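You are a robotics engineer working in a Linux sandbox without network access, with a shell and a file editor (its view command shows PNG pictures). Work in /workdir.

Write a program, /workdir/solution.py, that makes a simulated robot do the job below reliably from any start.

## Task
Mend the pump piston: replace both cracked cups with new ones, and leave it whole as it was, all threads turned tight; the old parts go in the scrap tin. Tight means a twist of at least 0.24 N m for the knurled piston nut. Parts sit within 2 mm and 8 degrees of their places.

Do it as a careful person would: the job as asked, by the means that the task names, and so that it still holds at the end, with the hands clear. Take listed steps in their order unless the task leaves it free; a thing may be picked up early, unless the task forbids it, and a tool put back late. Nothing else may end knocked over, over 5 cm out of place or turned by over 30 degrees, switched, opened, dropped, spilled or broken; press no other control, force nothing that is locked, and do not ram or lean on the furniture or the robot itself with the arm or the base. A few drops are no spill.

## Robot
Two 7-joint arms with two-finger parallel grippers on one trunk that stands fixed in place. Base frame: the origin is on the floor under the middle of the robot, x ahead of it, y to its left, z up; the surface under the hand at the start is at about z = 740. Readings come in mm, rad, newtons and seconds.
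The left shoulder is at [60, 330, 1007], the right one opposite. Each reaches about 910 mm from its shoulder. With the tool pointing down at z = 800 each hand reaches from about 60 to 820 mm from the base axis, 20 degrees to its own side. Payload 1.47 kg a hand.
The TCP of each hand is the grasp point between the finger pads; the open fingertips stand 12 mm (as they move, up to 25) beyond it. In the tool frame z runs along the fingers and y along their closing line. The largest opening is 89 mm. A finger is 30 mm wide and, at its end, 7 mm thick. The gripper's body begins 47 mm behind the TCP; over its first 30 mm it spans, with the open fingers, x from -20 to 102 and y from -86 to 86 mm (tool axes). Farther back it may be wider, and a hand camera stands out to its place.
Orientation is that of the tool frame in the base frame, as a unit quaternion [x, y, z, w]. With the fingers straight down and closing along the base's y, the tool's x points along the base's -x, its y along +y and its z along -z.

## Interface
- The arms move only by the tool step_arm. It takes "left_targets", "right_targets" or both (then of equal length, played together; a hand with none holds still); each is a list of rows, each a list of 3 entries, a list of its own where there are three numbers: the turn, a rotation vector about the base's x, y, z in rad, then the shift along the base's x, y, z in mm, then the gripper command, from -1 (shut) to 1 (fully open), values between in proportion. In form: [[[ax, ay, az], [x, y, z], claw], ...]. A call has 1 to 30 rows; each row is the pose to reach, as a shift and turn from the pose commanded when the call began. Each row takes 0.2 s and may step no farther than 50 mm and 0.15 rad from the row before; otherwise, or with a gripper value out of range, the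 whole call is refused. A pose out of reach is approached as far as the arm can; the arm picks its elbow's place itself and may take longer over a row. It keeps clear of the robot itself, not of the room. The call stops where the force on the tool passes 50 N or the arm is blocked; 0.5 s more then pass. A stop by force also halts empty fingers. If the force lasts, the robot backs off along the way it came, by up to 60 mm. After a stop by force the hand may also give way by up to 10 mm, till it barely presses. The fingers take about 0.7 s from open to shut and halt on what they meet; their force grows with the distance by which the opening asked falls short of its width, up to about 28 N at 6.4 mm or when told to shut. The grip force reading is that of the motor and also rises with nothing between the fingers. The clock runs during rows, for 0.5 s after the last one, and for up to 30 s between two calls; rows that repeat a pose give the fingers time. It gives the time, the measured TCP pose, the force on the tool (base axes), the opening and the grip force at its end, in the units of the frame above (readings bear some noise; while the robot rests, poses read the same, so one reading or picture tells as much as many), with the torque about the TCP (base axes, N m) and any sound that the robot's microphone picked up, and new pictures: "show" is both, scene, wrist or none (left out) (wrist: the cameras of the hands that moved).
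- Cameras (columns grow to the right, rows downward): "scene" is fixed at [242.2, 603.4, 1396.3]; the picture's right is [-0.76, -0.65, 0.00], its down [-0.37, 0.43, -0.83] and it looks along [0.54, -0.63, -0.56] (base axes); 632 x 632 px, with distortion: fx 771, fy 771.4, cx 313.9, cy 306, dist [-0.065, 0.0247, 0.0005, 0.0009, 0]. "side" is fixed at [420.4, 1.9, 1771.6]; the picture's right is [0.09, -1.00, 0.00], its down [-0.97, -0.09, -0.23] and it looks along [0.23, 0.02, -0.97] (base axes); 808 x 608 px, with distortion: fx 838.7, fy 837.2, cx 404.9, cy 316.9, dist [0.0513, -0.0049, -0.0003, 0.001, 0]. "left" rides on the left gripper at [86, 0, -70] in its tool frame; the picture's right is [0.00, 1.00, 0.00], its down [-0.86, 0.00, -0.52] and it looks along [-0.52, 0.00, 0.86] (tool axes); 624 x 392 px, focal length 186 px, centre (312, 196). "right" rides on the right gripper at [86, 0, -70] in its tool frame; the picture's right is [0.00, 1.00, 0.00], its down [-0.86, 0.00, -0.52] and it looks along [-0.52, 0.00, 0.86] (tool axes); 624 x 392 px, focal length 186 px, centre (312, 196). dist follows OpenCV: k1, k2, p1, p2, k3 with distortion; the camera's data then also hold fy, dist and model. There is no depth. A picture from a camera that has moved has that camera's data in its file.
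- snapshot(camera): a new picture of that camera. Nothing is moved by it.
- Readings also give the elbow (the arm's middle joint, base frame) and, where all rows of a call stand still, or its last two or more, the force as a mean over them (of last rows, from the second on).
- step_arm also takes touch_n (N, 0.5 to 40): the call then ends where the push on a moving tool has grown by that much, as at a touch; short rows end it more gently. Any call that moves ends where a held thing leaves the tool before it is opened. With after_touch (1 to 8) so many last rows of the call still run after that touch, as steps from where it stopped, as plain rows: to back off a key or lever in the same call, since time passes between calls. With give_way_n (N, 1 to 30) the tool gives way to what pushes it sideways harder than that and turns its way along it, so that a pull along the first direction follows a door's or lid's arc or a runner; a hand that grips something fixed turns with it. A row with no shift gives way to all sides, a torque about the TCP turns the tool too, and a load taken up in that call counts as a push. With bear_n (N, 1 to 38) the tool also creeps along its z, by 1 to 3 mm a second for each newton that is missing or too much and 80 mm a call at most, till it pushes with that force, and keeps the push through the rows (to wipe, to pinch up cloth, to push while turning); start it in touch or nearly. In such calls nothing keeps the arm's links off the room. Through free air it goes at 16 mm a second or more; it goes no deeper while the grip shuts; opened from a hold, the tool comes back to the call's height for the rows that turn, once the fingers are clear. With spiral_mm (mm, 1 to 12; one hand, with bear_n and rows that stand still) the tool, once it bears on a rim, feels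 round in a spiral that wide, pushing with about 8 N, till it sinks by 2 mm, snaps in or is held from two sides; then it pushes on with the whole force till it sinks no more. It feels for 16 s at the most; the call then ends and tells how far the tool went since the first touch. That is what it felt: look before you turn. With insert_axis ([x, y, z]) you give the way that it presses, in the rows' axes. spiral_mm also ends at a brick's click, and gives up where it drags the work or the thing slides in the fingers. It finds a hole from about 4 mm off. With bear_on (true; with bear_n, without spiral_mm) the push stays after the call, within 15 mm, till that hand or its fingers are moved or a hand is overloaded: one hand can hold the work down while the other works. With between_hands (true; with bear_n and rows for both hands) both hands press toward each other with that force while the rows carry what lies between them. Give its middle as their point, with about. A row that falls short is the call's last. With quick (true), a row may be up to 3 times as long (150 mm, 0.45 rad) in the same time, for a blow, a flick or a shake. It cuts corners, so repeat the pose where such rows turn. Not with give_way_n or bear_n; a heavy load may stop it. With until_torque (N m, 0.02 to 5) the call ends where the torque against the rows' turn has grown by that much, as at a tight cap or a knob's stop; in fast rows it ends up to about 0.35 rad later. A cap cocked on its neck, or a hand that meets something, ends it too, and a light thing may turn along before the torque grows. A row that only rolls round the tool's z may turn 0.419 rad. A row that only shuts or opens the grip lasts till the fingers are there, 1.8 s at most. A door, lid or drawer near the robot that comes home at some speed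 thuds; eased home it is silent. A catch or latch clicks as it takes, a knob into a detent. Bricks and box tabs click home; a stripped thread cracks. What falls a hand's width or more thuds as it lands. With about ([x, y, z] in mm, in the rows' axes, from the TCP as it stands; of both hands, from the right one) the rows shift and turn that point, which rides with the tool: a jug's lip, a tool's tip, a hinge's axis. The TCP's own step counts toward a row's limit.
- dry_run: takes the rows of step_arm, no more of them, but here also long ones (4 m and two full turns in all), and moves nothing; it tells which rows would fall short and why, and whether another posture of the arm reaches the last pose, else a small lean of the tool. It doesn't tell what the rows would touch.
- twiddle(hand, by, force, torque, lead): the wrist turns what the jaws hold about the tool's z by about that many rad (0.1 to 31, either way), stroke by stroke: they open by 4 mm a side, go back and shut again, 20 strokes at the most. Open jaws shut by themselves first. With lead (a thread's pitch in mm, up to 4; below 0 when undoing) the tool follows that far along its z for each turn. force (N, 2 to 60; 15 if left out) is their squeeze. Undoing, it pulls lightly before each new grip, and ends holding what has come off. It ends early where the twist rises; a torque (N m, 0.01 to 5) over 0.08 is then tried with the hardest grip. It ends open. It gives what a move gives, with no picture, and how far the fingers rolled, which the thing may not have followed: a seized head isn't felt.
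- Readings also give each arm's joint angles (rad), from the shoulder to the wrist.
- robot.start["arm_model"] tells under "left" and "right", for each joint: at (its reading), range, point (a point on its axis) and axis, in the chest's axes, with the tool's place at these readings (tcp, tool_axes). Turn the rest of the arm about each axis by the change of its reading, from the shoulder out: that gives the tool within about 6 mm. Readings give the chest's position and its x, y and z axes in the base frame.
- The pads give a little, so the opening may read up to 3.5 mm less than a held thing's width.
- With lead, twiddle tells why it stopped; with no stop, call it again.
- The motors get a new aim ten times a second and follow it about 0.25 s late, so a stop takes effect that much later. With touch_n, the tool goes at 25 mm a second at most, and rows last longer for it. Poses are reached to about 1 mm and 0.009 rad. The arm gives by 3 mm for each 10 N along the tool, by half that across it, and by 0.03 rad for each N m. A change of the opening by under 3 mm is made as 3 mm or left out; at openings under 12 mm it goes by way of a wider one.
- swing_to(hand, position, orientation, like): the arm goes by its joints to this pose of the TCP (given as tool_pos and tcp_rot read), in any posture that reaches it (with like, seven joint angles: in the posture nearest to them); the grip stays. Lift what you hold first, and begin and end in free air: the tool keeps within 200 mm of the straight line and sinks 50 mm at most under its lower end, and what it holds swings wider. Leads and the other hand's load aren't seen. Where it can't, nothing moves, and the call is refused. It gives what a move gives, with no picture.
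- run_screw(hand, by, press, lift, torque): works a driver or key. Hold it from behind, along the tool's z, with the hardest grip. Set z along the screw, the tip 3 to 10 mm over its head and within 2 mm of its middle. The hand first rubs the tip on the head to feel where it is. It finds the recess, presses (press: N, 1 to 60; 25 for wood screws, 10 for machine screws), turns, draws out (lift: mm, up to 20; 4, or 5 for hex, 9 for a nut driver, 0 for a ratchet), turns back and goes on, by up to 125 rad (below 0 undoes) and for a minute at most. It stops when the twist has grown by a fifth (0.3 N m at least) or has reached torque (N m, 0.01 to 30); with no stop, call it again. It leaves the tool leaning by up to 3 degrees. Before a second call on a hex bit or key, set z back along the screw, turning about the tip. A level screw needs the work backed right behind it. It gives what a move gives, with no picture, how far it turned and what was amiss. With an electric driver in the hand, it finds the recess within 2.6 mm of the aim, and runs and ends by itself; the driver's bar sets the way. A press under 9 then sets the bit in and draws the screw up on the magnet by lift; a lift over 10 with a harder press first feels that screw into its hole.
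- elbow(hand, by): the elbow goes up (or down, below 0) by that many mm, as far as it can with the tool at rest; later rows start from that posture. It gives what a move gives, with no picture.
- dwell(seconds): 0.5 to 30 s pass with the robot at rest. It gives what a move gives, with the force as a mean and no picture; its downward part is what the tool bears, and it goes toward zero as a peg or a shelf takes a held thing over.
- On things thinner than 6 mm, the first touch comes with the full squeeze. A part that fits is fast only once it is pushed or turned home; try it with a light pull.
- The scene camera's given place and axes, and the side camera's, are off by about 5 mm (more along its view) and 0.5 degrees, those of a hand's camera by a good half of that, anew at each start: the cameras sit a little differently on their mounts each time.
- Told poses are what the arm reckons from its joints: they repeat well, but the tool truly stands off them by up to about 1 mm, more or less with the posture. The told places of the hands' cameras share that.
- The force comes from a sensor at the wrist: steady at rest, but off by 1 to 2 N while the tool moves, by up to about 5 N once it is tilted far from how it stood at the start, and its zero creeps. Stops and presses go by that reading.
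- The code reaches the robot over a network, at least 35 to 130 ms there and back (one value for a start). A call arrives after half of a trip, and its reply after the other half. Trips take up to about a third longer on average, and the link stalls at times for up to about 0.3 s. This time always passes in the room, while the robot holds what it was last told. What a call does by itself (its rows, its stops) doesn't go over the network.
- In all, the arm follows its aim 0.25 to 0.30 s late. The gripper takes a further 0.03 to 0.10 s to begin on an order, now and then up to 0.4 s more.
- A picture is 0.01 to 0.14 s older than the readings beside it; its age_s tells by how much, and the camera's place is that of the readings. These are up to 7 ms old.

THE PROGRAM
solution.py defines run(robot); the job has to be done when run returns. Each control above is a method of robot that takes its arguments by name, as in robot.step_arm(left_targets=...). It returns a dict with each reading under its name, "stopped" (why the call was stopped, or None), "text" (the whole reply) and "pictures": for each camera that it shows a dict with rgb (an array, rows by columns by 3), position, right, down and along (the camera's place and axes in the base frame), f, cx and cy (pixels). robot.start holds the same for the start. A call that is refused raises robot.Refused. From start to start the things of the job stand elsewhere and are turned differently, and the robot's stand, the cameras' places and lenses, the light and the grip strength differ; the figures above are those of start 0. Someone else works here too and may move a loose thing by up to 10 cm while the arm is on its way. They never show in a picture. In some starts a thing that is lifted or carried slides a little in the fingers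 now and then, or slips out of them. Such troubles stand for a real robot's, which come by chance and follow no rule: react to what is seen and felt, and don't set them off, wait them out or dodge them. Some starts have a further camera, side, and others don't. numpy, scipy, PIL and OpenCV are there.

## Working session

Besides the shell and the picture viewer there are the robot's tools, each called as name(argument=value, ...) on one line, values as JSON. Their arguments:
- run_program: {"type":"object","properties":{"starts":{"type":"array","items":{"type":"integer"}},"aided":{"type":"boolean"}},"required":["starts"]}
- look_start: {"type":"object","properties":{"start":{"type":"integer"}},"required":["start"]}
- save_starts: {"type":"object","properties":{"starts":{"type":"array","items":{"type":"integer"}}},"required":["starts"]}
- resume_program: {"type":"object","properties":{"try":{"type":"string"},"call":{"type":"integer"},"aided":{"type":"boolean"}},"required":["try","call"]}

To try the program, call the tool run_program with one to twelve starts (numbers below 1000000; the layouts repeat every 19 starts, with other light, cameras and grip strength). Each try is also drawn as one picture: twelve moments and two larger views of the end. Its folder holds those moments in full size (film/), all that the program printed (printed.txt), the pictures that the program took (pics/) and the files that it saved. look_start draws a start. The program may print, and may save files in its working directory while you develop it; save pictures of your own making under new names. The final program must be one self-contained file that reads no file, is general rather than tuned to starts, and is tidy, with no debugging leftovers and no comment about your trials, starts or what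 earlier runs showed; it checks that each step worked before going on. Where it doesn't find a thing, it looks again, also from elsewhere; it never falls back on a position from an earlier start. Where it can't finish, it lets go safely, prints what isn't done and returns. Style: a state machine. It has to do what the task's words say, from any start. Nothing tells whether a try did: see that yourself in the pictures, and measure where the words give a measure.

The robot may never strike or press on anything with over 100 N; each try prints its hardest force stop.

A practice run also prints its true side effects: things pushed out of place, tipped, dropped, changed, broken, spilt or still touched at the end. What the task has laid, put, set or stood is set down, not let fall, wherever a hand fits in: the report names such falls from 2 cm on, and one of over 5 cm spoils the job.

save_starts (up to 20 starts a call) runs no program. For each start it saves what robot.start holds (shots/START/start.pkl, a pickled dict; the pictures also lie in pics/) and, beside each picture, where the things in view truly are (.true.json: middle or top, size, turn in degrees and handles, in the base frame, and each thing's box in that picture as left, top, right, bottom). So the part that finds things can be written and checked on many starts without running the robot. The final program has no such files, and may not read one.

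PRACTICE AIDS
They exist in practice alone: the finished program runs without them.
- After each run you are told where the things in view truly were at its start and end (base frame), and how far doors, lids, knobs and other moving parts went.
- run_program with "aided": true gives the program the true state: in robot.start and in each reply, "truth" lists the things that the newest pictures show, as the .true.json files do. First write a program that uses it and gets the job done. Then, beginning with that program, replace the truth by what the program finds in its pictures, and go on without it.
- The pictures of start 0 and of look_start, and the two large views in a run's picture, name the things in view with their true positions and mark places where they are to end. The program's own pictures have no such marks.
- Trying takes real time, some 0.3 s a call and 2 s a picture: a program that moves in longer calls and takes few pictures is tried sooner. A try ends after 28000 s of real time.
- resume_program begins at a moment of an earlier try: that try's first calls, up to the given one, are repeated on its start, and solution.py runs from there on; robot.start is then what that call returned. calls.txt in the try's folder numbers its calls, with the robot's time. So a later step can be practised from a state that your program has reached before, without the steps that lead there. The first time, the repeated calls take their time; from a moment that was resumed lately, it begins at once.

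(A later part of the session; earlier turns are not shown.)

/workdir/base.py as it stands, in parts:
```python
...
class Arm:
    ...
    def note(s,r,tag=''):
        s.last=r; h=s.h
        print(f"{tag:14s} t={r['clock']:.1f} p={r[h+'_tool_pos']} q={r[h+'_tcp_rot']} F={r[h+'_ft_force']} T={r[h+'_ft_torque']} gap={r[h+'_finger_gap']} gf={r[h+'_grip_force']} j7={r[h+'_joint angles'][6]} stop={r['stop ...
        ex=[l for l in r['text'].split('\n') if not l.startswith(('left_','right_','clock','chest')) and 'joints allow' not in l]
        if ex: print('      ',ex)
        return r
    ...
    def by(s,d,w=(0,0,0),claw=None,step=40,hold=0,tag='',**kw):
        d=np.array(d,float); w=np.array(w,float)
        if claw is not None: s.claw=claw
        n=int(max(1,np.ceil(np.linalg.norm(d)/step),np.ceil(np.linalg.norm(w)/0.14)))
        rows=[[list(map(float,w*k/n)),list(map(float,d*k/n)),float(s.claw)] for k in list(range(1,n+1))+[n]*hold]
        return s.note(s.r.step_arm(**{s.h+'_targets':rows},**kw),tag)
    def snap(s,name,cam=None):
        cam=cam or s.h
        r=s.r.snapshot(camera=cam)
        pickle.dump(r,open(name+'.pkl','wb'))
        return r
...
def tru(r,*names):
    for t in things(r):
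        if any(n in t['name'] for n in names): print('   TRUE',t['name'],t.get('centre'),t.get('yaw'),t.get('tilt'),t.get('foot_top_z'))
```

View /tmp/t.png

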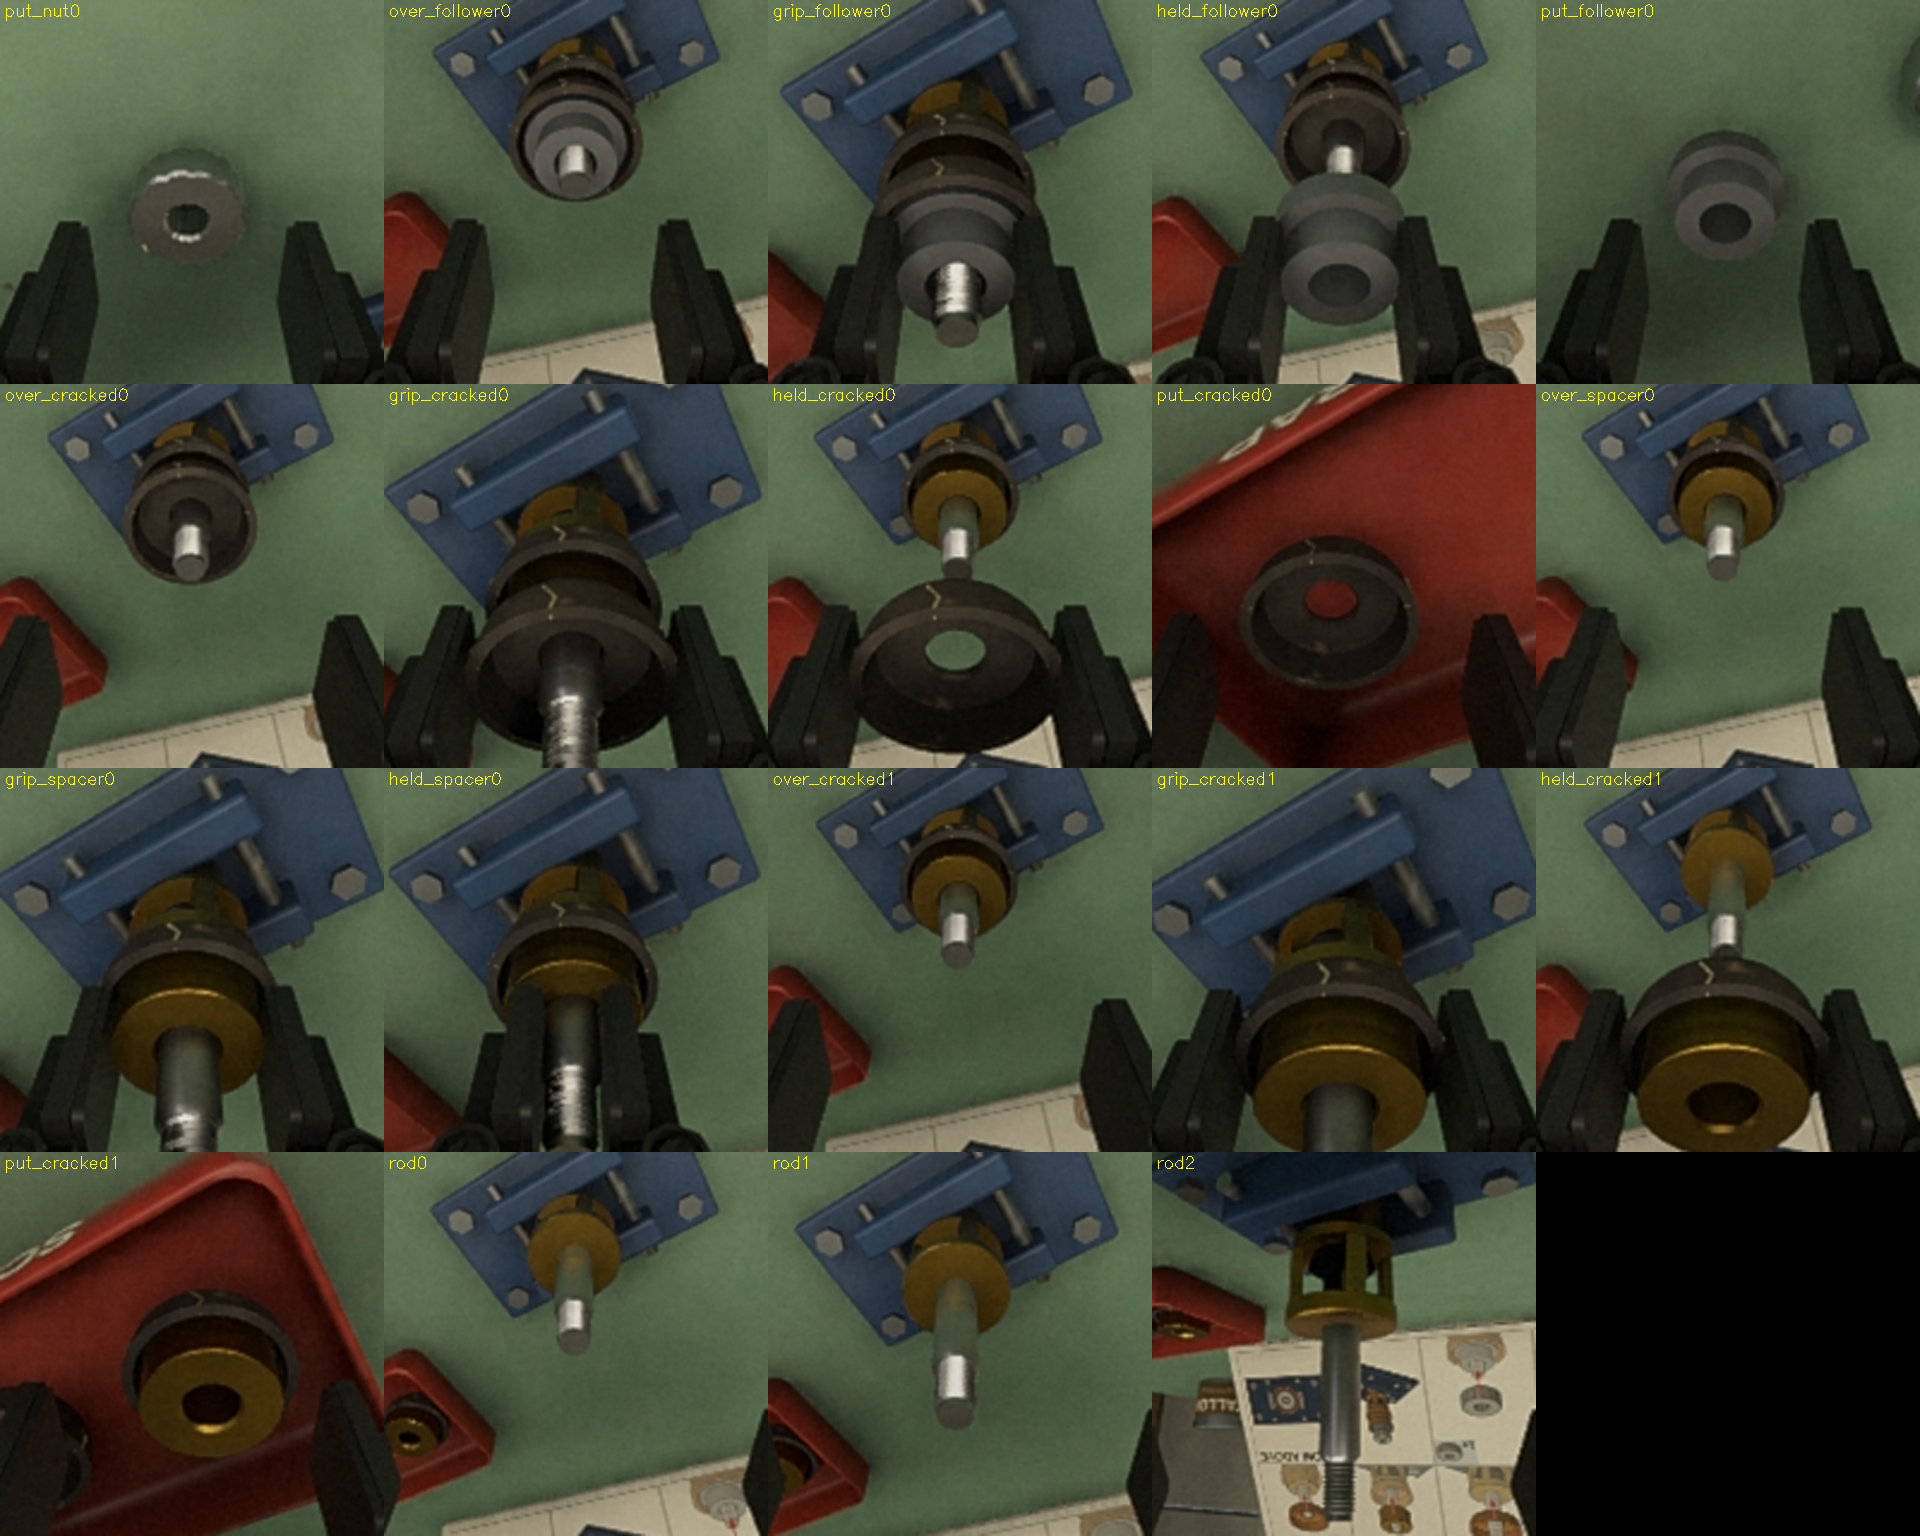

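```bash
cd /workdir; python3 - <<'E'
s=open('base.py').read()
s=s.replace("""stop={r['stopped']}")""","""stop={(r['stopped'] or '')[:90]}")""").replace("and 'joints allow' not in l]","and 'joints allow' not in l and not l.startswith('stop')]")
open('base.py','w').write(s)
E
cat base.py > solution.py; cat >> solution.py <<'E'
Z=np.array([0,0,1.])
def run(robot):
    P=np.array([600,-10,0.])
    a=Arm(robot,'right'); a.claw=-1
    for k in range(14):
        a.by([0,0,1.5],hold=2,tag='lift'); 
        if k%2: tru(a.snap(f'l{k}'),'spacer')
E
```

```text
(no output)
```

resume_program(try="runs/004_start2", call=70, aided=true)

```text
start 2: the program ran to its end; ended at 379 s after 21 calls; force stops 4, the hardest at 94 N; side effects: none; picture: runs/005_start2/film.png
truly, at the start (base frame, mm): new cup middle [477.0, 23.0, 747.0], turned -108.0 degrees; piston spacer middle [600.0, -10.0, 830.0], turned -90.0 degrees; new cup middle [599.0, 219.0, 747.0], turned -17.0 degrees; piston follower middle [600.0, -10.0, 857.0], turned -90.0 degrees; knurled piston nut middle [600.0, -10.0, 876.0], turned -90.0 degrees; cracked cup middle [600.0, -10.0, 822.0], turned -90.0 degrees; cracked cup middle [600.0, -10.0, 849.0], turned -90.0 degrees; scrap top [680.0, -240.0, 744.0], turned -90.0 degrees
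truly, at the end (base frame, mm): 
lift           t=361.7 p=[619.2, 16.1, 972.9] q=[0.264, 0.964, 0.017, -0.002] F=[0.2, -0.4, 0.0] T=[0.06, 0.02, 0.0] gap=0.0 gf=21.7 j7=-1.88 stop=
lift           t=363.0 p=[619.1, 16.1, 974.0] q=[0.264, 0.964, 0.017, -0.002] F=[0.0, -0.5, 0.0] T=[0.07, 0.0, 0.0] gap=0.0 gf=21.4 j7=-1.881 stop=
lift           t=364.4 p=[618.9, 16.1, 976.1] q=[0.264, 0.964, 0.017, -0.002] F=[-0.1, -0.2, 0.3] T=[0.02, 0.0, -0.01] gap=0.0 gf=21.2 j7=-1.881 stop=
lift           t=365.6 p=[619.0, 15.8, 977.1] q=[0.264, 0.964, 0.017, -0.002] F=[0.2, -0.1, 0.5] T=[0.01, 0.03, -0.01] gap=0.0 gf=21.7 j7=-1.881 stop=
lift           t=367.1 p=[619.1, 15.8, 978.9] q=[0.264, 0.964, 0.017, -0.002] F=[0.2, -0.1, 0.4] T=[0.02, 0.02, -0.01] gap=0.0 gf=21.5 j7=-1.883 stop=
lift           t=368.4 p=[619.1, 15.8, 980.0] q=[0.264, 0.964, 0.017, -0.002] F=[0.3, -0.4, 0.2] T=[0.05, 0.04, 0.0] gap=0.0 gf=21.4 j7=-1.883 stop=
lift           t=369.7 p=[619.2, 15.7, 982.3] q=[0.264, 0.964, 0.017, -0.002] F=[0.2, -0.2, 0.0] T=[0.02, 0.03, -0.01] gap=0.0 gf=21.0 j7=-1.885 stop=
lift           t=371.0 p=[619.3, 15.6, 983.0] q=[0.264, 0.964, 0.017, -0.002] F=[0.1, -0.2, 0.1] T=[0.03, 0.02, -0.02] gap=0.0 gf=21.7 j7=-1.885 stop=
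lift           t=372.4 p=[619.0, 15.8, 984.4] q=[0.264, 0.964, 0.017, -0.002] F=[0.2, -0.2, 0.0] T=[0.03, 0.03, 0.0] gap=0.0 gf=21.4 j7=-1.885 stop=
lift           t=373.7 p=[619.0, 16.1, 986.7] q=[0.264, 0.964, 0.017, -0.002] F=[0.3, -0.3, 0.1] T=[0.03, 0.04, 0.0] gap=0.0 gf=20.9 j7=-1.887 stop=
lift           t=375.1 p=[618.9, 15.9, 987.8] q=[0.264, 0.964, 0.017, -0.002] F=[0.2, -0.1, -0.1] T=[0.01, 0.03, -0.01] gap=0.0 gf=21.5 j7=-1.887 stop=
lift           t=376.4 p=[619.0, 15.9, 989.7] q=[0.264, 0.964, 0.017, -0.002] F=[0.3, -0.2, 0.0] T=[0.01, 0.04, 0.0] gap=0.0 gf=21.4 j7=-1.887 stop=
lift           t=377.8 p=[618.9, 15.9, 990.5] q=[0.264, 0.964, 0.017, -0.002] F=[0.2, -0.3, 0.2] T=[0.04, 0.03, -0.01] gap=0.0 gf=21.6 j7=-1.888 stop=
lift           t=379.0 p=[619.0, 16.2, 992.7] q=[0.264, 0.964, 0.017, -0.002] F=[0.5, -0.3, 0.0] T=[0.02, 0.08, 0.0] gap=0.0 gf=21.7 j7=-1.888 stop=
```

```bash
cd /workdir; d=$(ls -d runs/* | tail -1); echo $d; cut -c1-175 $d/printed.txt | head -14
```

```text
runs/005_start2
lift           t=361.7 p=[619.2, 16.1, 972.9] q=[0.264, 0.964, 0.017, -0.002] F=[0.2, -0.4, 0.0] T=[0.06, 0.02, 0.0] gap=0.0 gf=21.7 j7=-1.88 stop=
lift           t=363.0 p=[619.1, 16.1, 974.0] q=[0.264, 0.964, 0.017, -0.002] F=[0.0, -0.5, 0.0] T=[0.07, 0.0, 0.0] gap=0.0 gf=21.4 j7=-1.881 stop=
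lift           t=364.4 p=[618.9, 16.1, 976.1] q=[0.264, 0.964, 0.017, -0.002] F=[-0.1, -0.2, 0.3] T=[0.02, 0.0, -0.01] gap=0.0 gf=21.2 j7=-1.881 stop=
lift           t=365.6 p=[619.0, 15.8, 977.1] q=[0.264, 0.964, 0.017, -0.002] F=[0.2, -0.1, 0.5] T=[0.01, 0.03, -0.01] gap=0.0 gf=21.7 j7=-1.881 stop=
lift           t=367.1 p=[619.1, 15.8, 978.9] q=[0.264, 0.964, 0.017, -0.002] F=[0.2, -0.1, 0.4] T=[0.02, 0.02, -0.01] gap=0.0 gf=21.5 j7=-1.883 stop=
lift           t=368.4 p=[619.1, 15.8, 980.0] q=[0.264, 0.964, 0.017, -0.002] F=[0.3, -0.4, 0.2] T=[0.05, 0.04, 0.0] gap=0.0 gf=21.4 j7=-1.883 stop=
lift           t=369.7 p=[619.2, 15.7, 982.3] q=[0.264, 0.964, 0.017, -0.002] F=[0.2, -0.2, 0.0] T=[0.02, 0.03, -0.01] gap=0.0 gf=21.0 j7=-1.885 stop=
lift           t=371.0 p=[619.3, 15.6, 983.0] q=[0.264, 0.964, 0.017, -0.002] F=[0.1, -0.2, 0.1] T=[0.03, 0.02, -0.02] gap=0.0 gf=21.7 j7=-1.885 stop=
lift           t=372.4 p=[619.0, 15.8, 984.4] q=[0.264, 0.964, 0.017, -0.002] F=[0.2, -0.2, 0.0] T=[0.03, 0.03, 0.0] gap=0.0 gf=21.4 j7=-1.885 stop=
lift           t=373.7 p=[619.0, 16.1, 986.7] q=[0.264, 0.964, 0.017, -0.002] F=[0.3, -0.3, 0.1] T=[0.03, 0.04, 0.0] gap=0.0 gf=20.9 j7=-1.887 stop=
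lift           t=375.1 p=[618.9, 15.9, 987.8] q=[0.264, 0.964, 0.017, -0.002] F=[0.2, -0.1, -0.1] T=[0.01, 0.03, -0.01] gap=0.0 gf=21.5 j7=-1.887 stop=
lift           t=376.4 p=[619.0, 15.9, 989.7] q=[0.264, 0.964, 0.017, -0.002] F=[0.3, -0.2, 0.0] T=[0.01, 0.04, 0.0] gap=0.0 gf=21.4 j7=-1.887 stop=
lift           t=377.8 p=[618.9, 15.9, 990.5] q=[0.264, 0.964, 0.017, -0.002] F=[0.2, -0.3, 0.2] T=[0.04, 0.03, -0.01] gap=0.0 gf=21.6 j7=-1.888 stop=
lift           t=379.0 p=[619.0, 16.2, 992.7] q=[0.264, 0.964, 0.017, -0.002] F=[0.5, -0.3, 0.0] T=[0.02, 0.08, 0.0] gap=0.0 gf=21.7 j7=-1.888 stop=
```

```bash
cd /workdir; cat runs/005_start2/calls.txt | tr '\n' ';'; ls runs/005_start2 runs/005_start2/pics
```

```text
1 2.7 s step_arm;2 6.1 s step_arm;3 7.7 s dwell;4 8.6 s step_arm;5 10.2 s step_arm;6 12.1 s step_arm;7 13.4 s step_arm;8 14.6 s step_arm;9 14.8 s snapshot;10 16.6 s step_arm;11 18.2 s dwell;12 51.3 s twiddle;13 51.4 s snapshot;14 85.3 s twiddle;15 85.4 s snapshot;16 119.6 s twiddle;17 119.7 s snapshot;18 153.8 s twiddle;19 153.9 s snapshot;20 188.0 s twiddle;21 188.1 s snapshot;22 222.4 s twiddle;23 222.5 s snapshot;24 267.9 s twiddle;25 268.0 s snapshot;26 309.3 s twiddle;27 309.4 s snapshot;28 310.4 s step_arm;29 311.5 s dwell;30 313.5 s step_arm;31 315.4 s step_arm;32 316.4 s step_arm;33 317.6 s step_arm;34 318.5 s step_arm;35 318.6 s snapshot;36 320.2 s step_arm;37 321.6 s step_arm;38 321.7 s snapshot;39 323.0 s step_arm;40 324.3 s step_arm;41 324.4 s snapshot;42 325.9 s step_arm;43 327.4 s step_arm;44 327.5 s snapshot;45 328.6 s step_arm;46 329.7 s step_arm;47 330.8 s step_arm;48 332.2 s step_arm;49 333.1 s step_arm;50 333.2 s snapshot;51 334.7 s step_arm;52 336.5 s step_arm;53 336.6 s snapshot;54 338.8 s step_arm;55 340.3 s step_arm;56 340.4 s snapshot;57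 342.1 s step_arm;58 343.9 s step_arm;59 344.0 s snapshot;60 346.1 s step_arm;61 347.9 s step_arm;62 349.8 s step_arm;63 351.3 s step_arm;64 352.2 s step_arm;65 352.3 s snapshot;66 353.8 s step_arm;67 356.7 s step_arm;68 356.8 s snapshot;69 359.2 s step_arm;70 360.4 s step_arm;71 361.7 s step_arm;72 363.0 s step_arm;73 363.1 s snapshot;74 364.4 s step_arm;75 365.6 s step_arm;76 365.8 s snapshot;77 367.1 s step_arm;78 368.4 s step_arm;79 368.5 s snapshot;80 369.7 s step_arm;81 371.0 s step_arm;82 371.2 s snapshot;83 372.4 s step_arm;84 373.7 s step_arm;85 373.8 s snapshot;86 375.1 s step_arm;87 376.4 s step_arm;88 376.5 s snapshot;89 377.8 s step_arm;90 379.0 s step_arm;91 379.1 s snapshot;runs/005_start2:
calls.txt
film
film.png
l1.pkl
l11.pkl
l13.pkl
l3.pkl
l5.pkl
l7.pkl
l9.pkl
pics
printed.txt
solution.py

runs/005_start2/pics:
090_right.json
090_right.png
093_right.json
093_right.png
096_right.json
096_right.png
099_right.json
099_right.png
102_right.json
102_right.png
105_right.json
105_right.png
108_right.json
108_right.png
```

View /workdir/runs/005_start2/film.png

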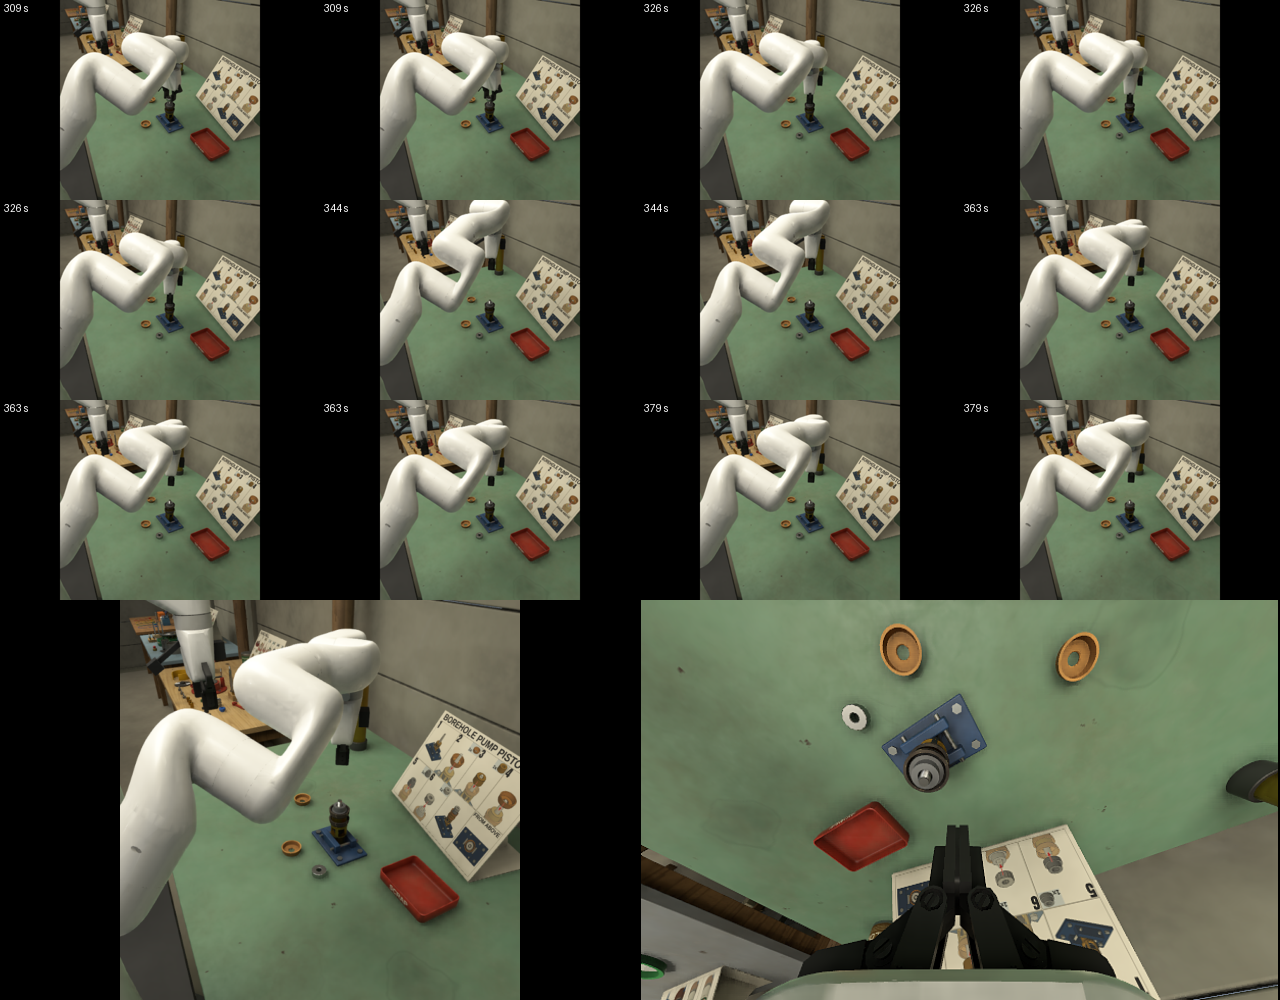

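```bash
cd /workdir; cat > base.py <<'E'
import numpy as np, cv2, pickle
from scipy.spatial.transform import Rotation as Rot
R0=np.diag([-1.,1,-1]); Z=np.array([0,0,1.])
def ori(yaw,tilt=0.):
    return Rot.from_euler('z',yaw,degrees=True).as_matrix()@Rot.from_euler('y',-tilt,degrees=True).as_matrix()@R0
class Arm:
    def __init__(s,robot,h):
        s.r=robot; s.h=h; s.last=robot.start; s.claw=1.; s.sync()
    def sync(s): s.cp,s.cR=s.pos(),s.rot()
    def pos(s): return np.array(s.last[s.h+'_tool_pos'],float)
    def rot(s): return Rot.from_quat(s.last[s.h+'_tcp_rot']).as_matrix()
    def gap(s): return s.last[s.h+'_finger_gap']
    def note(s,r,tag=''):
        s.last=r; h=s.h
        e=s.pos()-s.cp; er=Rot.from_matrix(s.rot()@s.cR.T).as_rotvec()*1000
        print(f"{tag:7s} t={r['clock']:.1f} p={r[h+'_tool_pos']} e={np.round(e,1).tolist()} er={np.round(er).astype(int).tolist()} F={r[h+'_ft_force']} T={r[h+'_ft_torque']} gap={r[h+'_finger_gap']} gf={r[h+'_grip_force']} j7={r[h+'_joint angles'][6]} el={r[h+'_elbow'][2]} {(r['stopped'] or '')[:120]}")
        ex=[l for l in r['text'].split('\n') if not l.startswith(('left_','right_','clock','chest','stop')) and 'joints allow' not in l]
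        if ex: print('      ',ex)
        return r
    def go(s,p=None,R=None,claw=None,step=40,hold=0,tag='',**kw):
        d=np.zeros(3) if p is None else np.array(p,float)-s.cp
        w=np.zeros(3) if R is None else Rot.from_matrix(R@s.cR.T).as_rotvec()
        return s.by(d,w,claw,step,hold,tag,**kw)
    def by(s,d,w=(0,0,0),claw=None,step=40,hold=0,tag='',astep=0.14,**kw):
        d=np.array(d,float); w=np.array(w,float)
        if claw is not None: s.claw=claw
        n=int(max(1,np.ceil(np.linalg.norm(d)/step),np.ceil(np.linalg.norm(w)/astep)))
        rows=[[list(map(float,w*k/n)),list(map(float,d*k/n)),float(s.claw)] for k in list(range(1,n+1))+[n]*hold]
        r=s.r.step_arm(**{s.h+'_targets':rows},**kw)
        s.cp=s.cp+d; s.cR=Rot.from_rotvec(w).as_matrix()@s.cR
        s.note(r,tag)
        if r['stopped'] or 'bear_n' in kw or 'give_way_n' in kw: s.sync()
        return r
    def tw(s,**kw):
        r=s.note(s.r.twiddle(hand=s.h,**kw),'twid'); s.sync(); return r
    def snap(s,name,cam=None):
        cam=cam or s.h
        r=s.r.snapshot(camera=cam); r['last']={k:v for k,v in s.last.items() if k not in('pictures','truth')}
        pickle.dump(r,open(name+'.pkl','wb'))
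        return r
def things(r): return r['truth']
def tip(g):
    y=35.465-(88.9-g)/2
    return 12+np.sqrt(55**2-y*y)-42.04
def cl(g): return float(np.clip(g/44.45-1,-1,1))
def tru(r,*names):
    out=[]
    for t in things(r):
        if any(n in t['name'] for n in names): print('   TRUE',t['name'],t.get('centre'),t.get('yaw'),t.get('tilt'),t.get('foot_top_z')); out.append(t)
    return out
E
cat base.py > solution.py; cat >> solution.py <<'E'
def run(robot):
    P=np.array([600,-10,0.])
    a=Arm(robot,'right')
    Y=ori(-30)
    def put(xy,z,w,name,Y=Y):
        p=np.array([*xy,0.])
        a.go(p+Z*max(a.pos()[2],z+30),Y,tag='carry')
        a.go(p+Z*(z+8),Y,tag='down')
        a.by([0,0,-14],step=2,touch_n=3,tag='touch')
        a.by([0,0,0],claw=cl(w+14),tag='open')
        a.by([0,0,25],tag='up',hold=1); tru(a.snap('put_'+name),name[:-1])
        a.go(p+Z*940,Y,tag='up')
    def take(ztip,w,name):
      for k in range(3):
        a.go(P+Z*940,Y,claw=cl(w+16),tag='over',hold=1); a.snap('over_'+name)
        a.go(P+Z*(ztip+tip(w)),Y,hold=1,tag='down')
        a.by([0,0,0],claw=-1,tag='grip'); a.snap('grip_'+name)
        if 'spacer' in name:
            for i in range(8): a.by(Z*2,tag='lift')
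        a.go(P+Z*940,Y,step=5,tag='lift',hold=1);  tru(a.snap('held_'+name),name[:-1])
        if abs(a.gap()-w)<3: return
      raise SystemExit
    a.go(P+Z*940,Y,claw=cl(56),tag='over')
    a.go(P+Z*894.5,Y,hold=2,tag='over')
    a.by([0,0,0],claw=-1,tag='grip')
    for k in range(8): a.by([0,0,0],[0,0,0.02],tag='undo')
    for k in range(9):
        t=4.5
        a.by(Z*1.75*t/6.283,[0,0,0],claw=cl(48),tag='open') if 0 else None
        a.by([0,0,0],claw=cl(48),tag='open')
        back=-(np.radians(-30)-Rot.from_matrix(a.cR@R0.T).as_euler('zyx')[0])
        a.by([0,0,0],[0,0,-t if k==0 else -t],astep=.4,tag='back')
        a.by([0,0,0],claw=-1,tag='grip')
        a.by(Z*1.75*t/6.283,[0,0,t],astep=.4,tag='undo')
        tru(a.snap(f'n{k}'),'nut')
    a.go(P+Z*940,Y,step=3,touch_n=10,tag='lift')
    put([480,-110],740+25,36,'nut0')
    take(858.5,30,'follower0'); put([480,-190],740+12.5+24.7,30,'follower0')
    take(845,52,'cracked0'); put([680,-275],744+3+22.3,52,'cracked0',ori(-90))
    take(831.5,38.4,'spacer0'); put([480,-270],740+12.5+24,38,'spacer0')
    take(818,52,'cracked1'); put([680,-205],744+3+22.3,52,'cracked1',ori(-90))
    def fit(xy,zp,ztip,w,name,off):
      for k in range(3):
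        t=min((t for t in things(a.snap('s','scene')) if t['name'].find(name[:-1])>=0),key=lambda t:np.hypot(*(np.array(t['centre'][:2])-xy)))
        p=np.array([*t['centre'][:2],0.])
        a.go(p+Z*940,Y,claw=cl(w+24),tag='over')
        a.go(p+Z*(zp+tip(w)+25),Y,hold=1,tag='down'); a.snap('pre_'+name)
        a.go(p+Z*(zp+tip(w)),Y,hold=1,tag='down')
        a.by([0,0,0],claw=-1,tag='grip'); a.snap('pick_'+name)
        a.go(p+Z*940,Y,tag='lift')
        if abs(a.gap()-w)<3: break
      bottom=tip(w)+zp-740
      a.go(P+off+Z*940,Y,hold=1,tag='over'); tru(a.snap('hover_'+name),name[:-1])
      a.go(P+off+Z*(888+bottom),Y,hold=1,tag='down')
      if 'nut' in name: return
      for k in range(3):
        r=a.go(P+off+Z*(ztip+tip(w)-3),Y,step=4,touch_n=6,tag='insert'); tru(a.snap('ins_'+name),name[:-1])
        if a.pos()[2]<ztip+tip(w)+2: break
        a.by([0,0,0],hold=3,bear_n=8,spiral_mm=4,tag='spiral'); off=(a.pos()-P)*[1,1,0]
      a.by([0,0,0],claw=cl(w+14),tag='open')
      a.go(P+Z*940,Y,hold=1,tag='up'); tru(a.snap('done_'+name),name[:-1])
    fit([477,23],742,817,52,'new cup0',np.array([1.5,0,0]))
    fit([480,-270],753,832,38.4,'spacer0',np.array([0,1.5,0]))
    fit([599,219],742,844,52,'new cup1',np.array([0,0,0])) if 0 else None
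    fit([680,-205],746,844,52,'cracked1',np.array([3,0,0]))
    fit([480,-190],753,859,30,'follower0',np.array([0,0,0]))
    fit([480,-110],741.5,0,36,'nut0',np.array([0,0,0]))
    a.by(-Z*14,step=1,touch_n=4,tag='touch'); tru(a.snap('nut_on'),'nut')
    a.by([0,0,0],hold=3,bear_n=6,spiral_mm=3,tag='spiral'); tru(a.snap('nut_on2'),'nut')
    for k in range(8):
        r=a.tw(by=6.283,force=20,lead=1.75,torque=0.4); tru(a.snap(f'm{k}'),'nut')
        if r['stopped']: break
    a.by([0,0,0],claw=-1,tag='grip')
    for k in range(8): a.by([0,0,0],[0,0,-0.01],tag='tight')
    a.by([0,0,0],claw=1,tag='open')
    a.go(P+Z*940,tag='up'); tru(a.snap('end'),'nut')
E
```

```text
(no output)
```

run_program(starts=[2], aided=true)

```text
start 2: the program ran to its end; ended at 626 s after 302 calls; force stops 1, the hardest at 55 N; side effects: bp worn0 was dropped, not set down; picture: runs/006_start2/film.png
truly, at the start (base frame, mm): new cup middle [477.0, 23.0, 747.0], turned -108.0 degrees; piston spacer middle [600.0, -10.0, 830.0], turned -90.0 degrees; new cup middle [599.0, 219.0, 747.0], turned -17.0 degrees; piston follower middle [600.0, -10.0, 857.0], turned -90.0 degrees; knurled piston nut middle [600.0, -10.0, 876.0], turned -90.0 degrees; cracked cup middle [600.0, -10.0, 822.0], turned -90.0 degrees; cracked cup middle [600.0, -10.0, 849.0], turned -90.0 degrees; scrap top [680.0, -240.0, 744.0], turned -90.0 degrees
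truly, at the end (base frame, mm): new cup middle [483.0, 39.0, 747.0], turned 74.0 degrees; piston spacer middle [600.0, -10.0, 826.0], turned -89.0 degrees; new cup middle [599.0, 219.0, 747.0], turned -17.0 degrees; piston follower middle [600.0, -10.0, 849.0], turned -91.0 degrees; knurled piston nut middle [600.0, -10.0, 876.0], turned 69.0 degrees; cracked cup middle [664.0, -195.0, 751.0], turned 127.0 degrees; cracked cup middle [677.0, -286.0, 751.0], turned -150.0 degrees; scrap top [676.0, -239.0, 744.0], turned -91.0 degrees; scrap tin middle [676.0, -239.0, 755.0], turned -91.0 degrees; piston leaflet middle [938.0, -87.0, 873.0], turned -101.0 degrees
[0.4, -0.1, -0.1] T=[0.02, 0.06, 0.0] gap=53.7 gf=0.1 j7=1.054 el=1219.9 
       ['fingers rolled: 6.283', 'strokes: 4']
   TRUE knurled piston nut [600.0, -10.0, 878.0] 69.0 0 [871.0, 886.0]
twid    t=603.1 p=[600.1, -10.2, 896.9] e=[-0.4, 0.3, -0.7] er=[-4, -1, -4] F=[0.5, -0.3, 0.3] T=[0.03, 0.07, 0.0] gap=53.7 gf=0.0 j7=1.072 el=1218.9 
       ['fingers rolled: 6.283', 'strokes: 4']
   TRUE knurled piston nut [600.0, -10.0, 876.0] 71.0 0 [869.0, 884.0]
twid    t=615.4 p=[600.1, -10.0, 897.0] e=[0.0, 0.2, 0.1] er=[-6, 5, -54] F=[0.2, -0.4, 0.1] T=[0.05, 0.04, 0.0] gap=52.8 gf=0.1 j7=1.124 el=1218.1 the twist at the wrist rose to the torque asked for
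       ['fingers rolled: 0.017', 'strokes: 2']
   TRUE knurled piston nut [600.0, -10.0, 876.0] 69.0 0 [869.0, 884.0]
grip    t=617.0 p=[600.1, -10.0, 897.0] e=[0.0, 0.0, 0.0] er=[0, 0, 0] F=[0.1, -0.3, 0.1] T=[0.05, 0.02, -0.01] gap=35.7 gf=28.5 j7=1.124 el=1218.1 
tight   t=617.9 p=[600.1, -10.0, 897.0] e=[0.0, 0.0, 0.0] er=[0, 0, 7] F=[0.3, -0.5, 0.0] T=[0.06, 0.02, 0.22] gap=35.7 gf=27.0 j7=1.126 el=1218.9 
tight   t=618.7 p=[600.1, -10.0, 897.0] e=[0.0, 0.0, 0.0] er=[-1, -2, 17] F=[0.5, -0.8, 0.1] T=[0.04, 0.02, 0.54] gap=35.7 gf=28.0 j7=1.127 el=1218.9 
tight   t=619.6 p=[599.9, -9.9, 897.0] e=[-0.2, 0.1, 0.0] er=[-1, -2, 11] F=[0.5, -0.3, 0.0] T=[0.02, 0.04, 0.44] gap=35.7 gf=28.0 j7=1.145 el=1218.9 
tight   t=620.5 p=[599.9, -9.8, 897.0] e=[-0.2, 0.2, 0.0] er=[-3, -1, 6] F=[0.6, -0.2, 0.0] T=[0.01, 0.07, 0.43] gap=35.7 gf=28.0 j7=1.159 el=1219.2 
tight   t=621.3 p=[599.8, -9.8, 897.0] e=[-0.3, 0.2, 0.0] er=[-4, -2, 11] F=[0.6, -0.3, 0.0] T=[0.04, 0.08, 0.41] gap=35.7 gf=28.3 j7=1.164 el=1219.2 
tight   t=622.2 p=[600.1, -9.9, 897.0] e=[0.0, 0.1, 0.0] er=[-5, 0, 7] F=[-0.4, 0.0, 0.1] T=[0.01, 0.11, 0.39] gap=36.0 gf=28.2 j7=1.176 el=1219.2 
tight   t=623.1 p=[600.0, -9.9, 896.9] e=[-0.1, 0.1, -0.1] er=[0, -3, 10] F=[0.7, 0.4, 0.1] T=[-0.09, 0.14, 0.38] gap=36.0 gf=28.2 j7=1.182 el=1218.9 
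tight   t=624.0 p=[599.9, -9.9, 896.9] e=[-0.2, 0.1, -0.1] er=[-1, -1, 12] F=[0.4, -0.1, 0.0] T=[0.01, 0.05, 0.4] gap=36.0 gf=28.0 j7=1.19 el=1219.2 
open    t=625.2 p=[600.3, -10.4, 896.9] e=[0.2, -0.4, -0.1] er=[-2, 0, -3] F=[0.4, -0.5, -0.1] T=[0.08, 0.07, 0.0] gap=88.5 gf=0.1 j7=1.203 el=1219.2 
up      t=626.3 p=[600.0, -10.4, 940.0] e=[0.0, -0.4, 0.0] er=[-2, -2, -3] F=[0.6, -0.3, 0.0] T=[0.04, 0.09, 0.0] gap=88.5 gf=0.1 j7=1.208 el=1226.1 
   TRUE knurled piston nut [600.0, -10.0, 876.0] 69.0 0 [869.0, 884.0]
```

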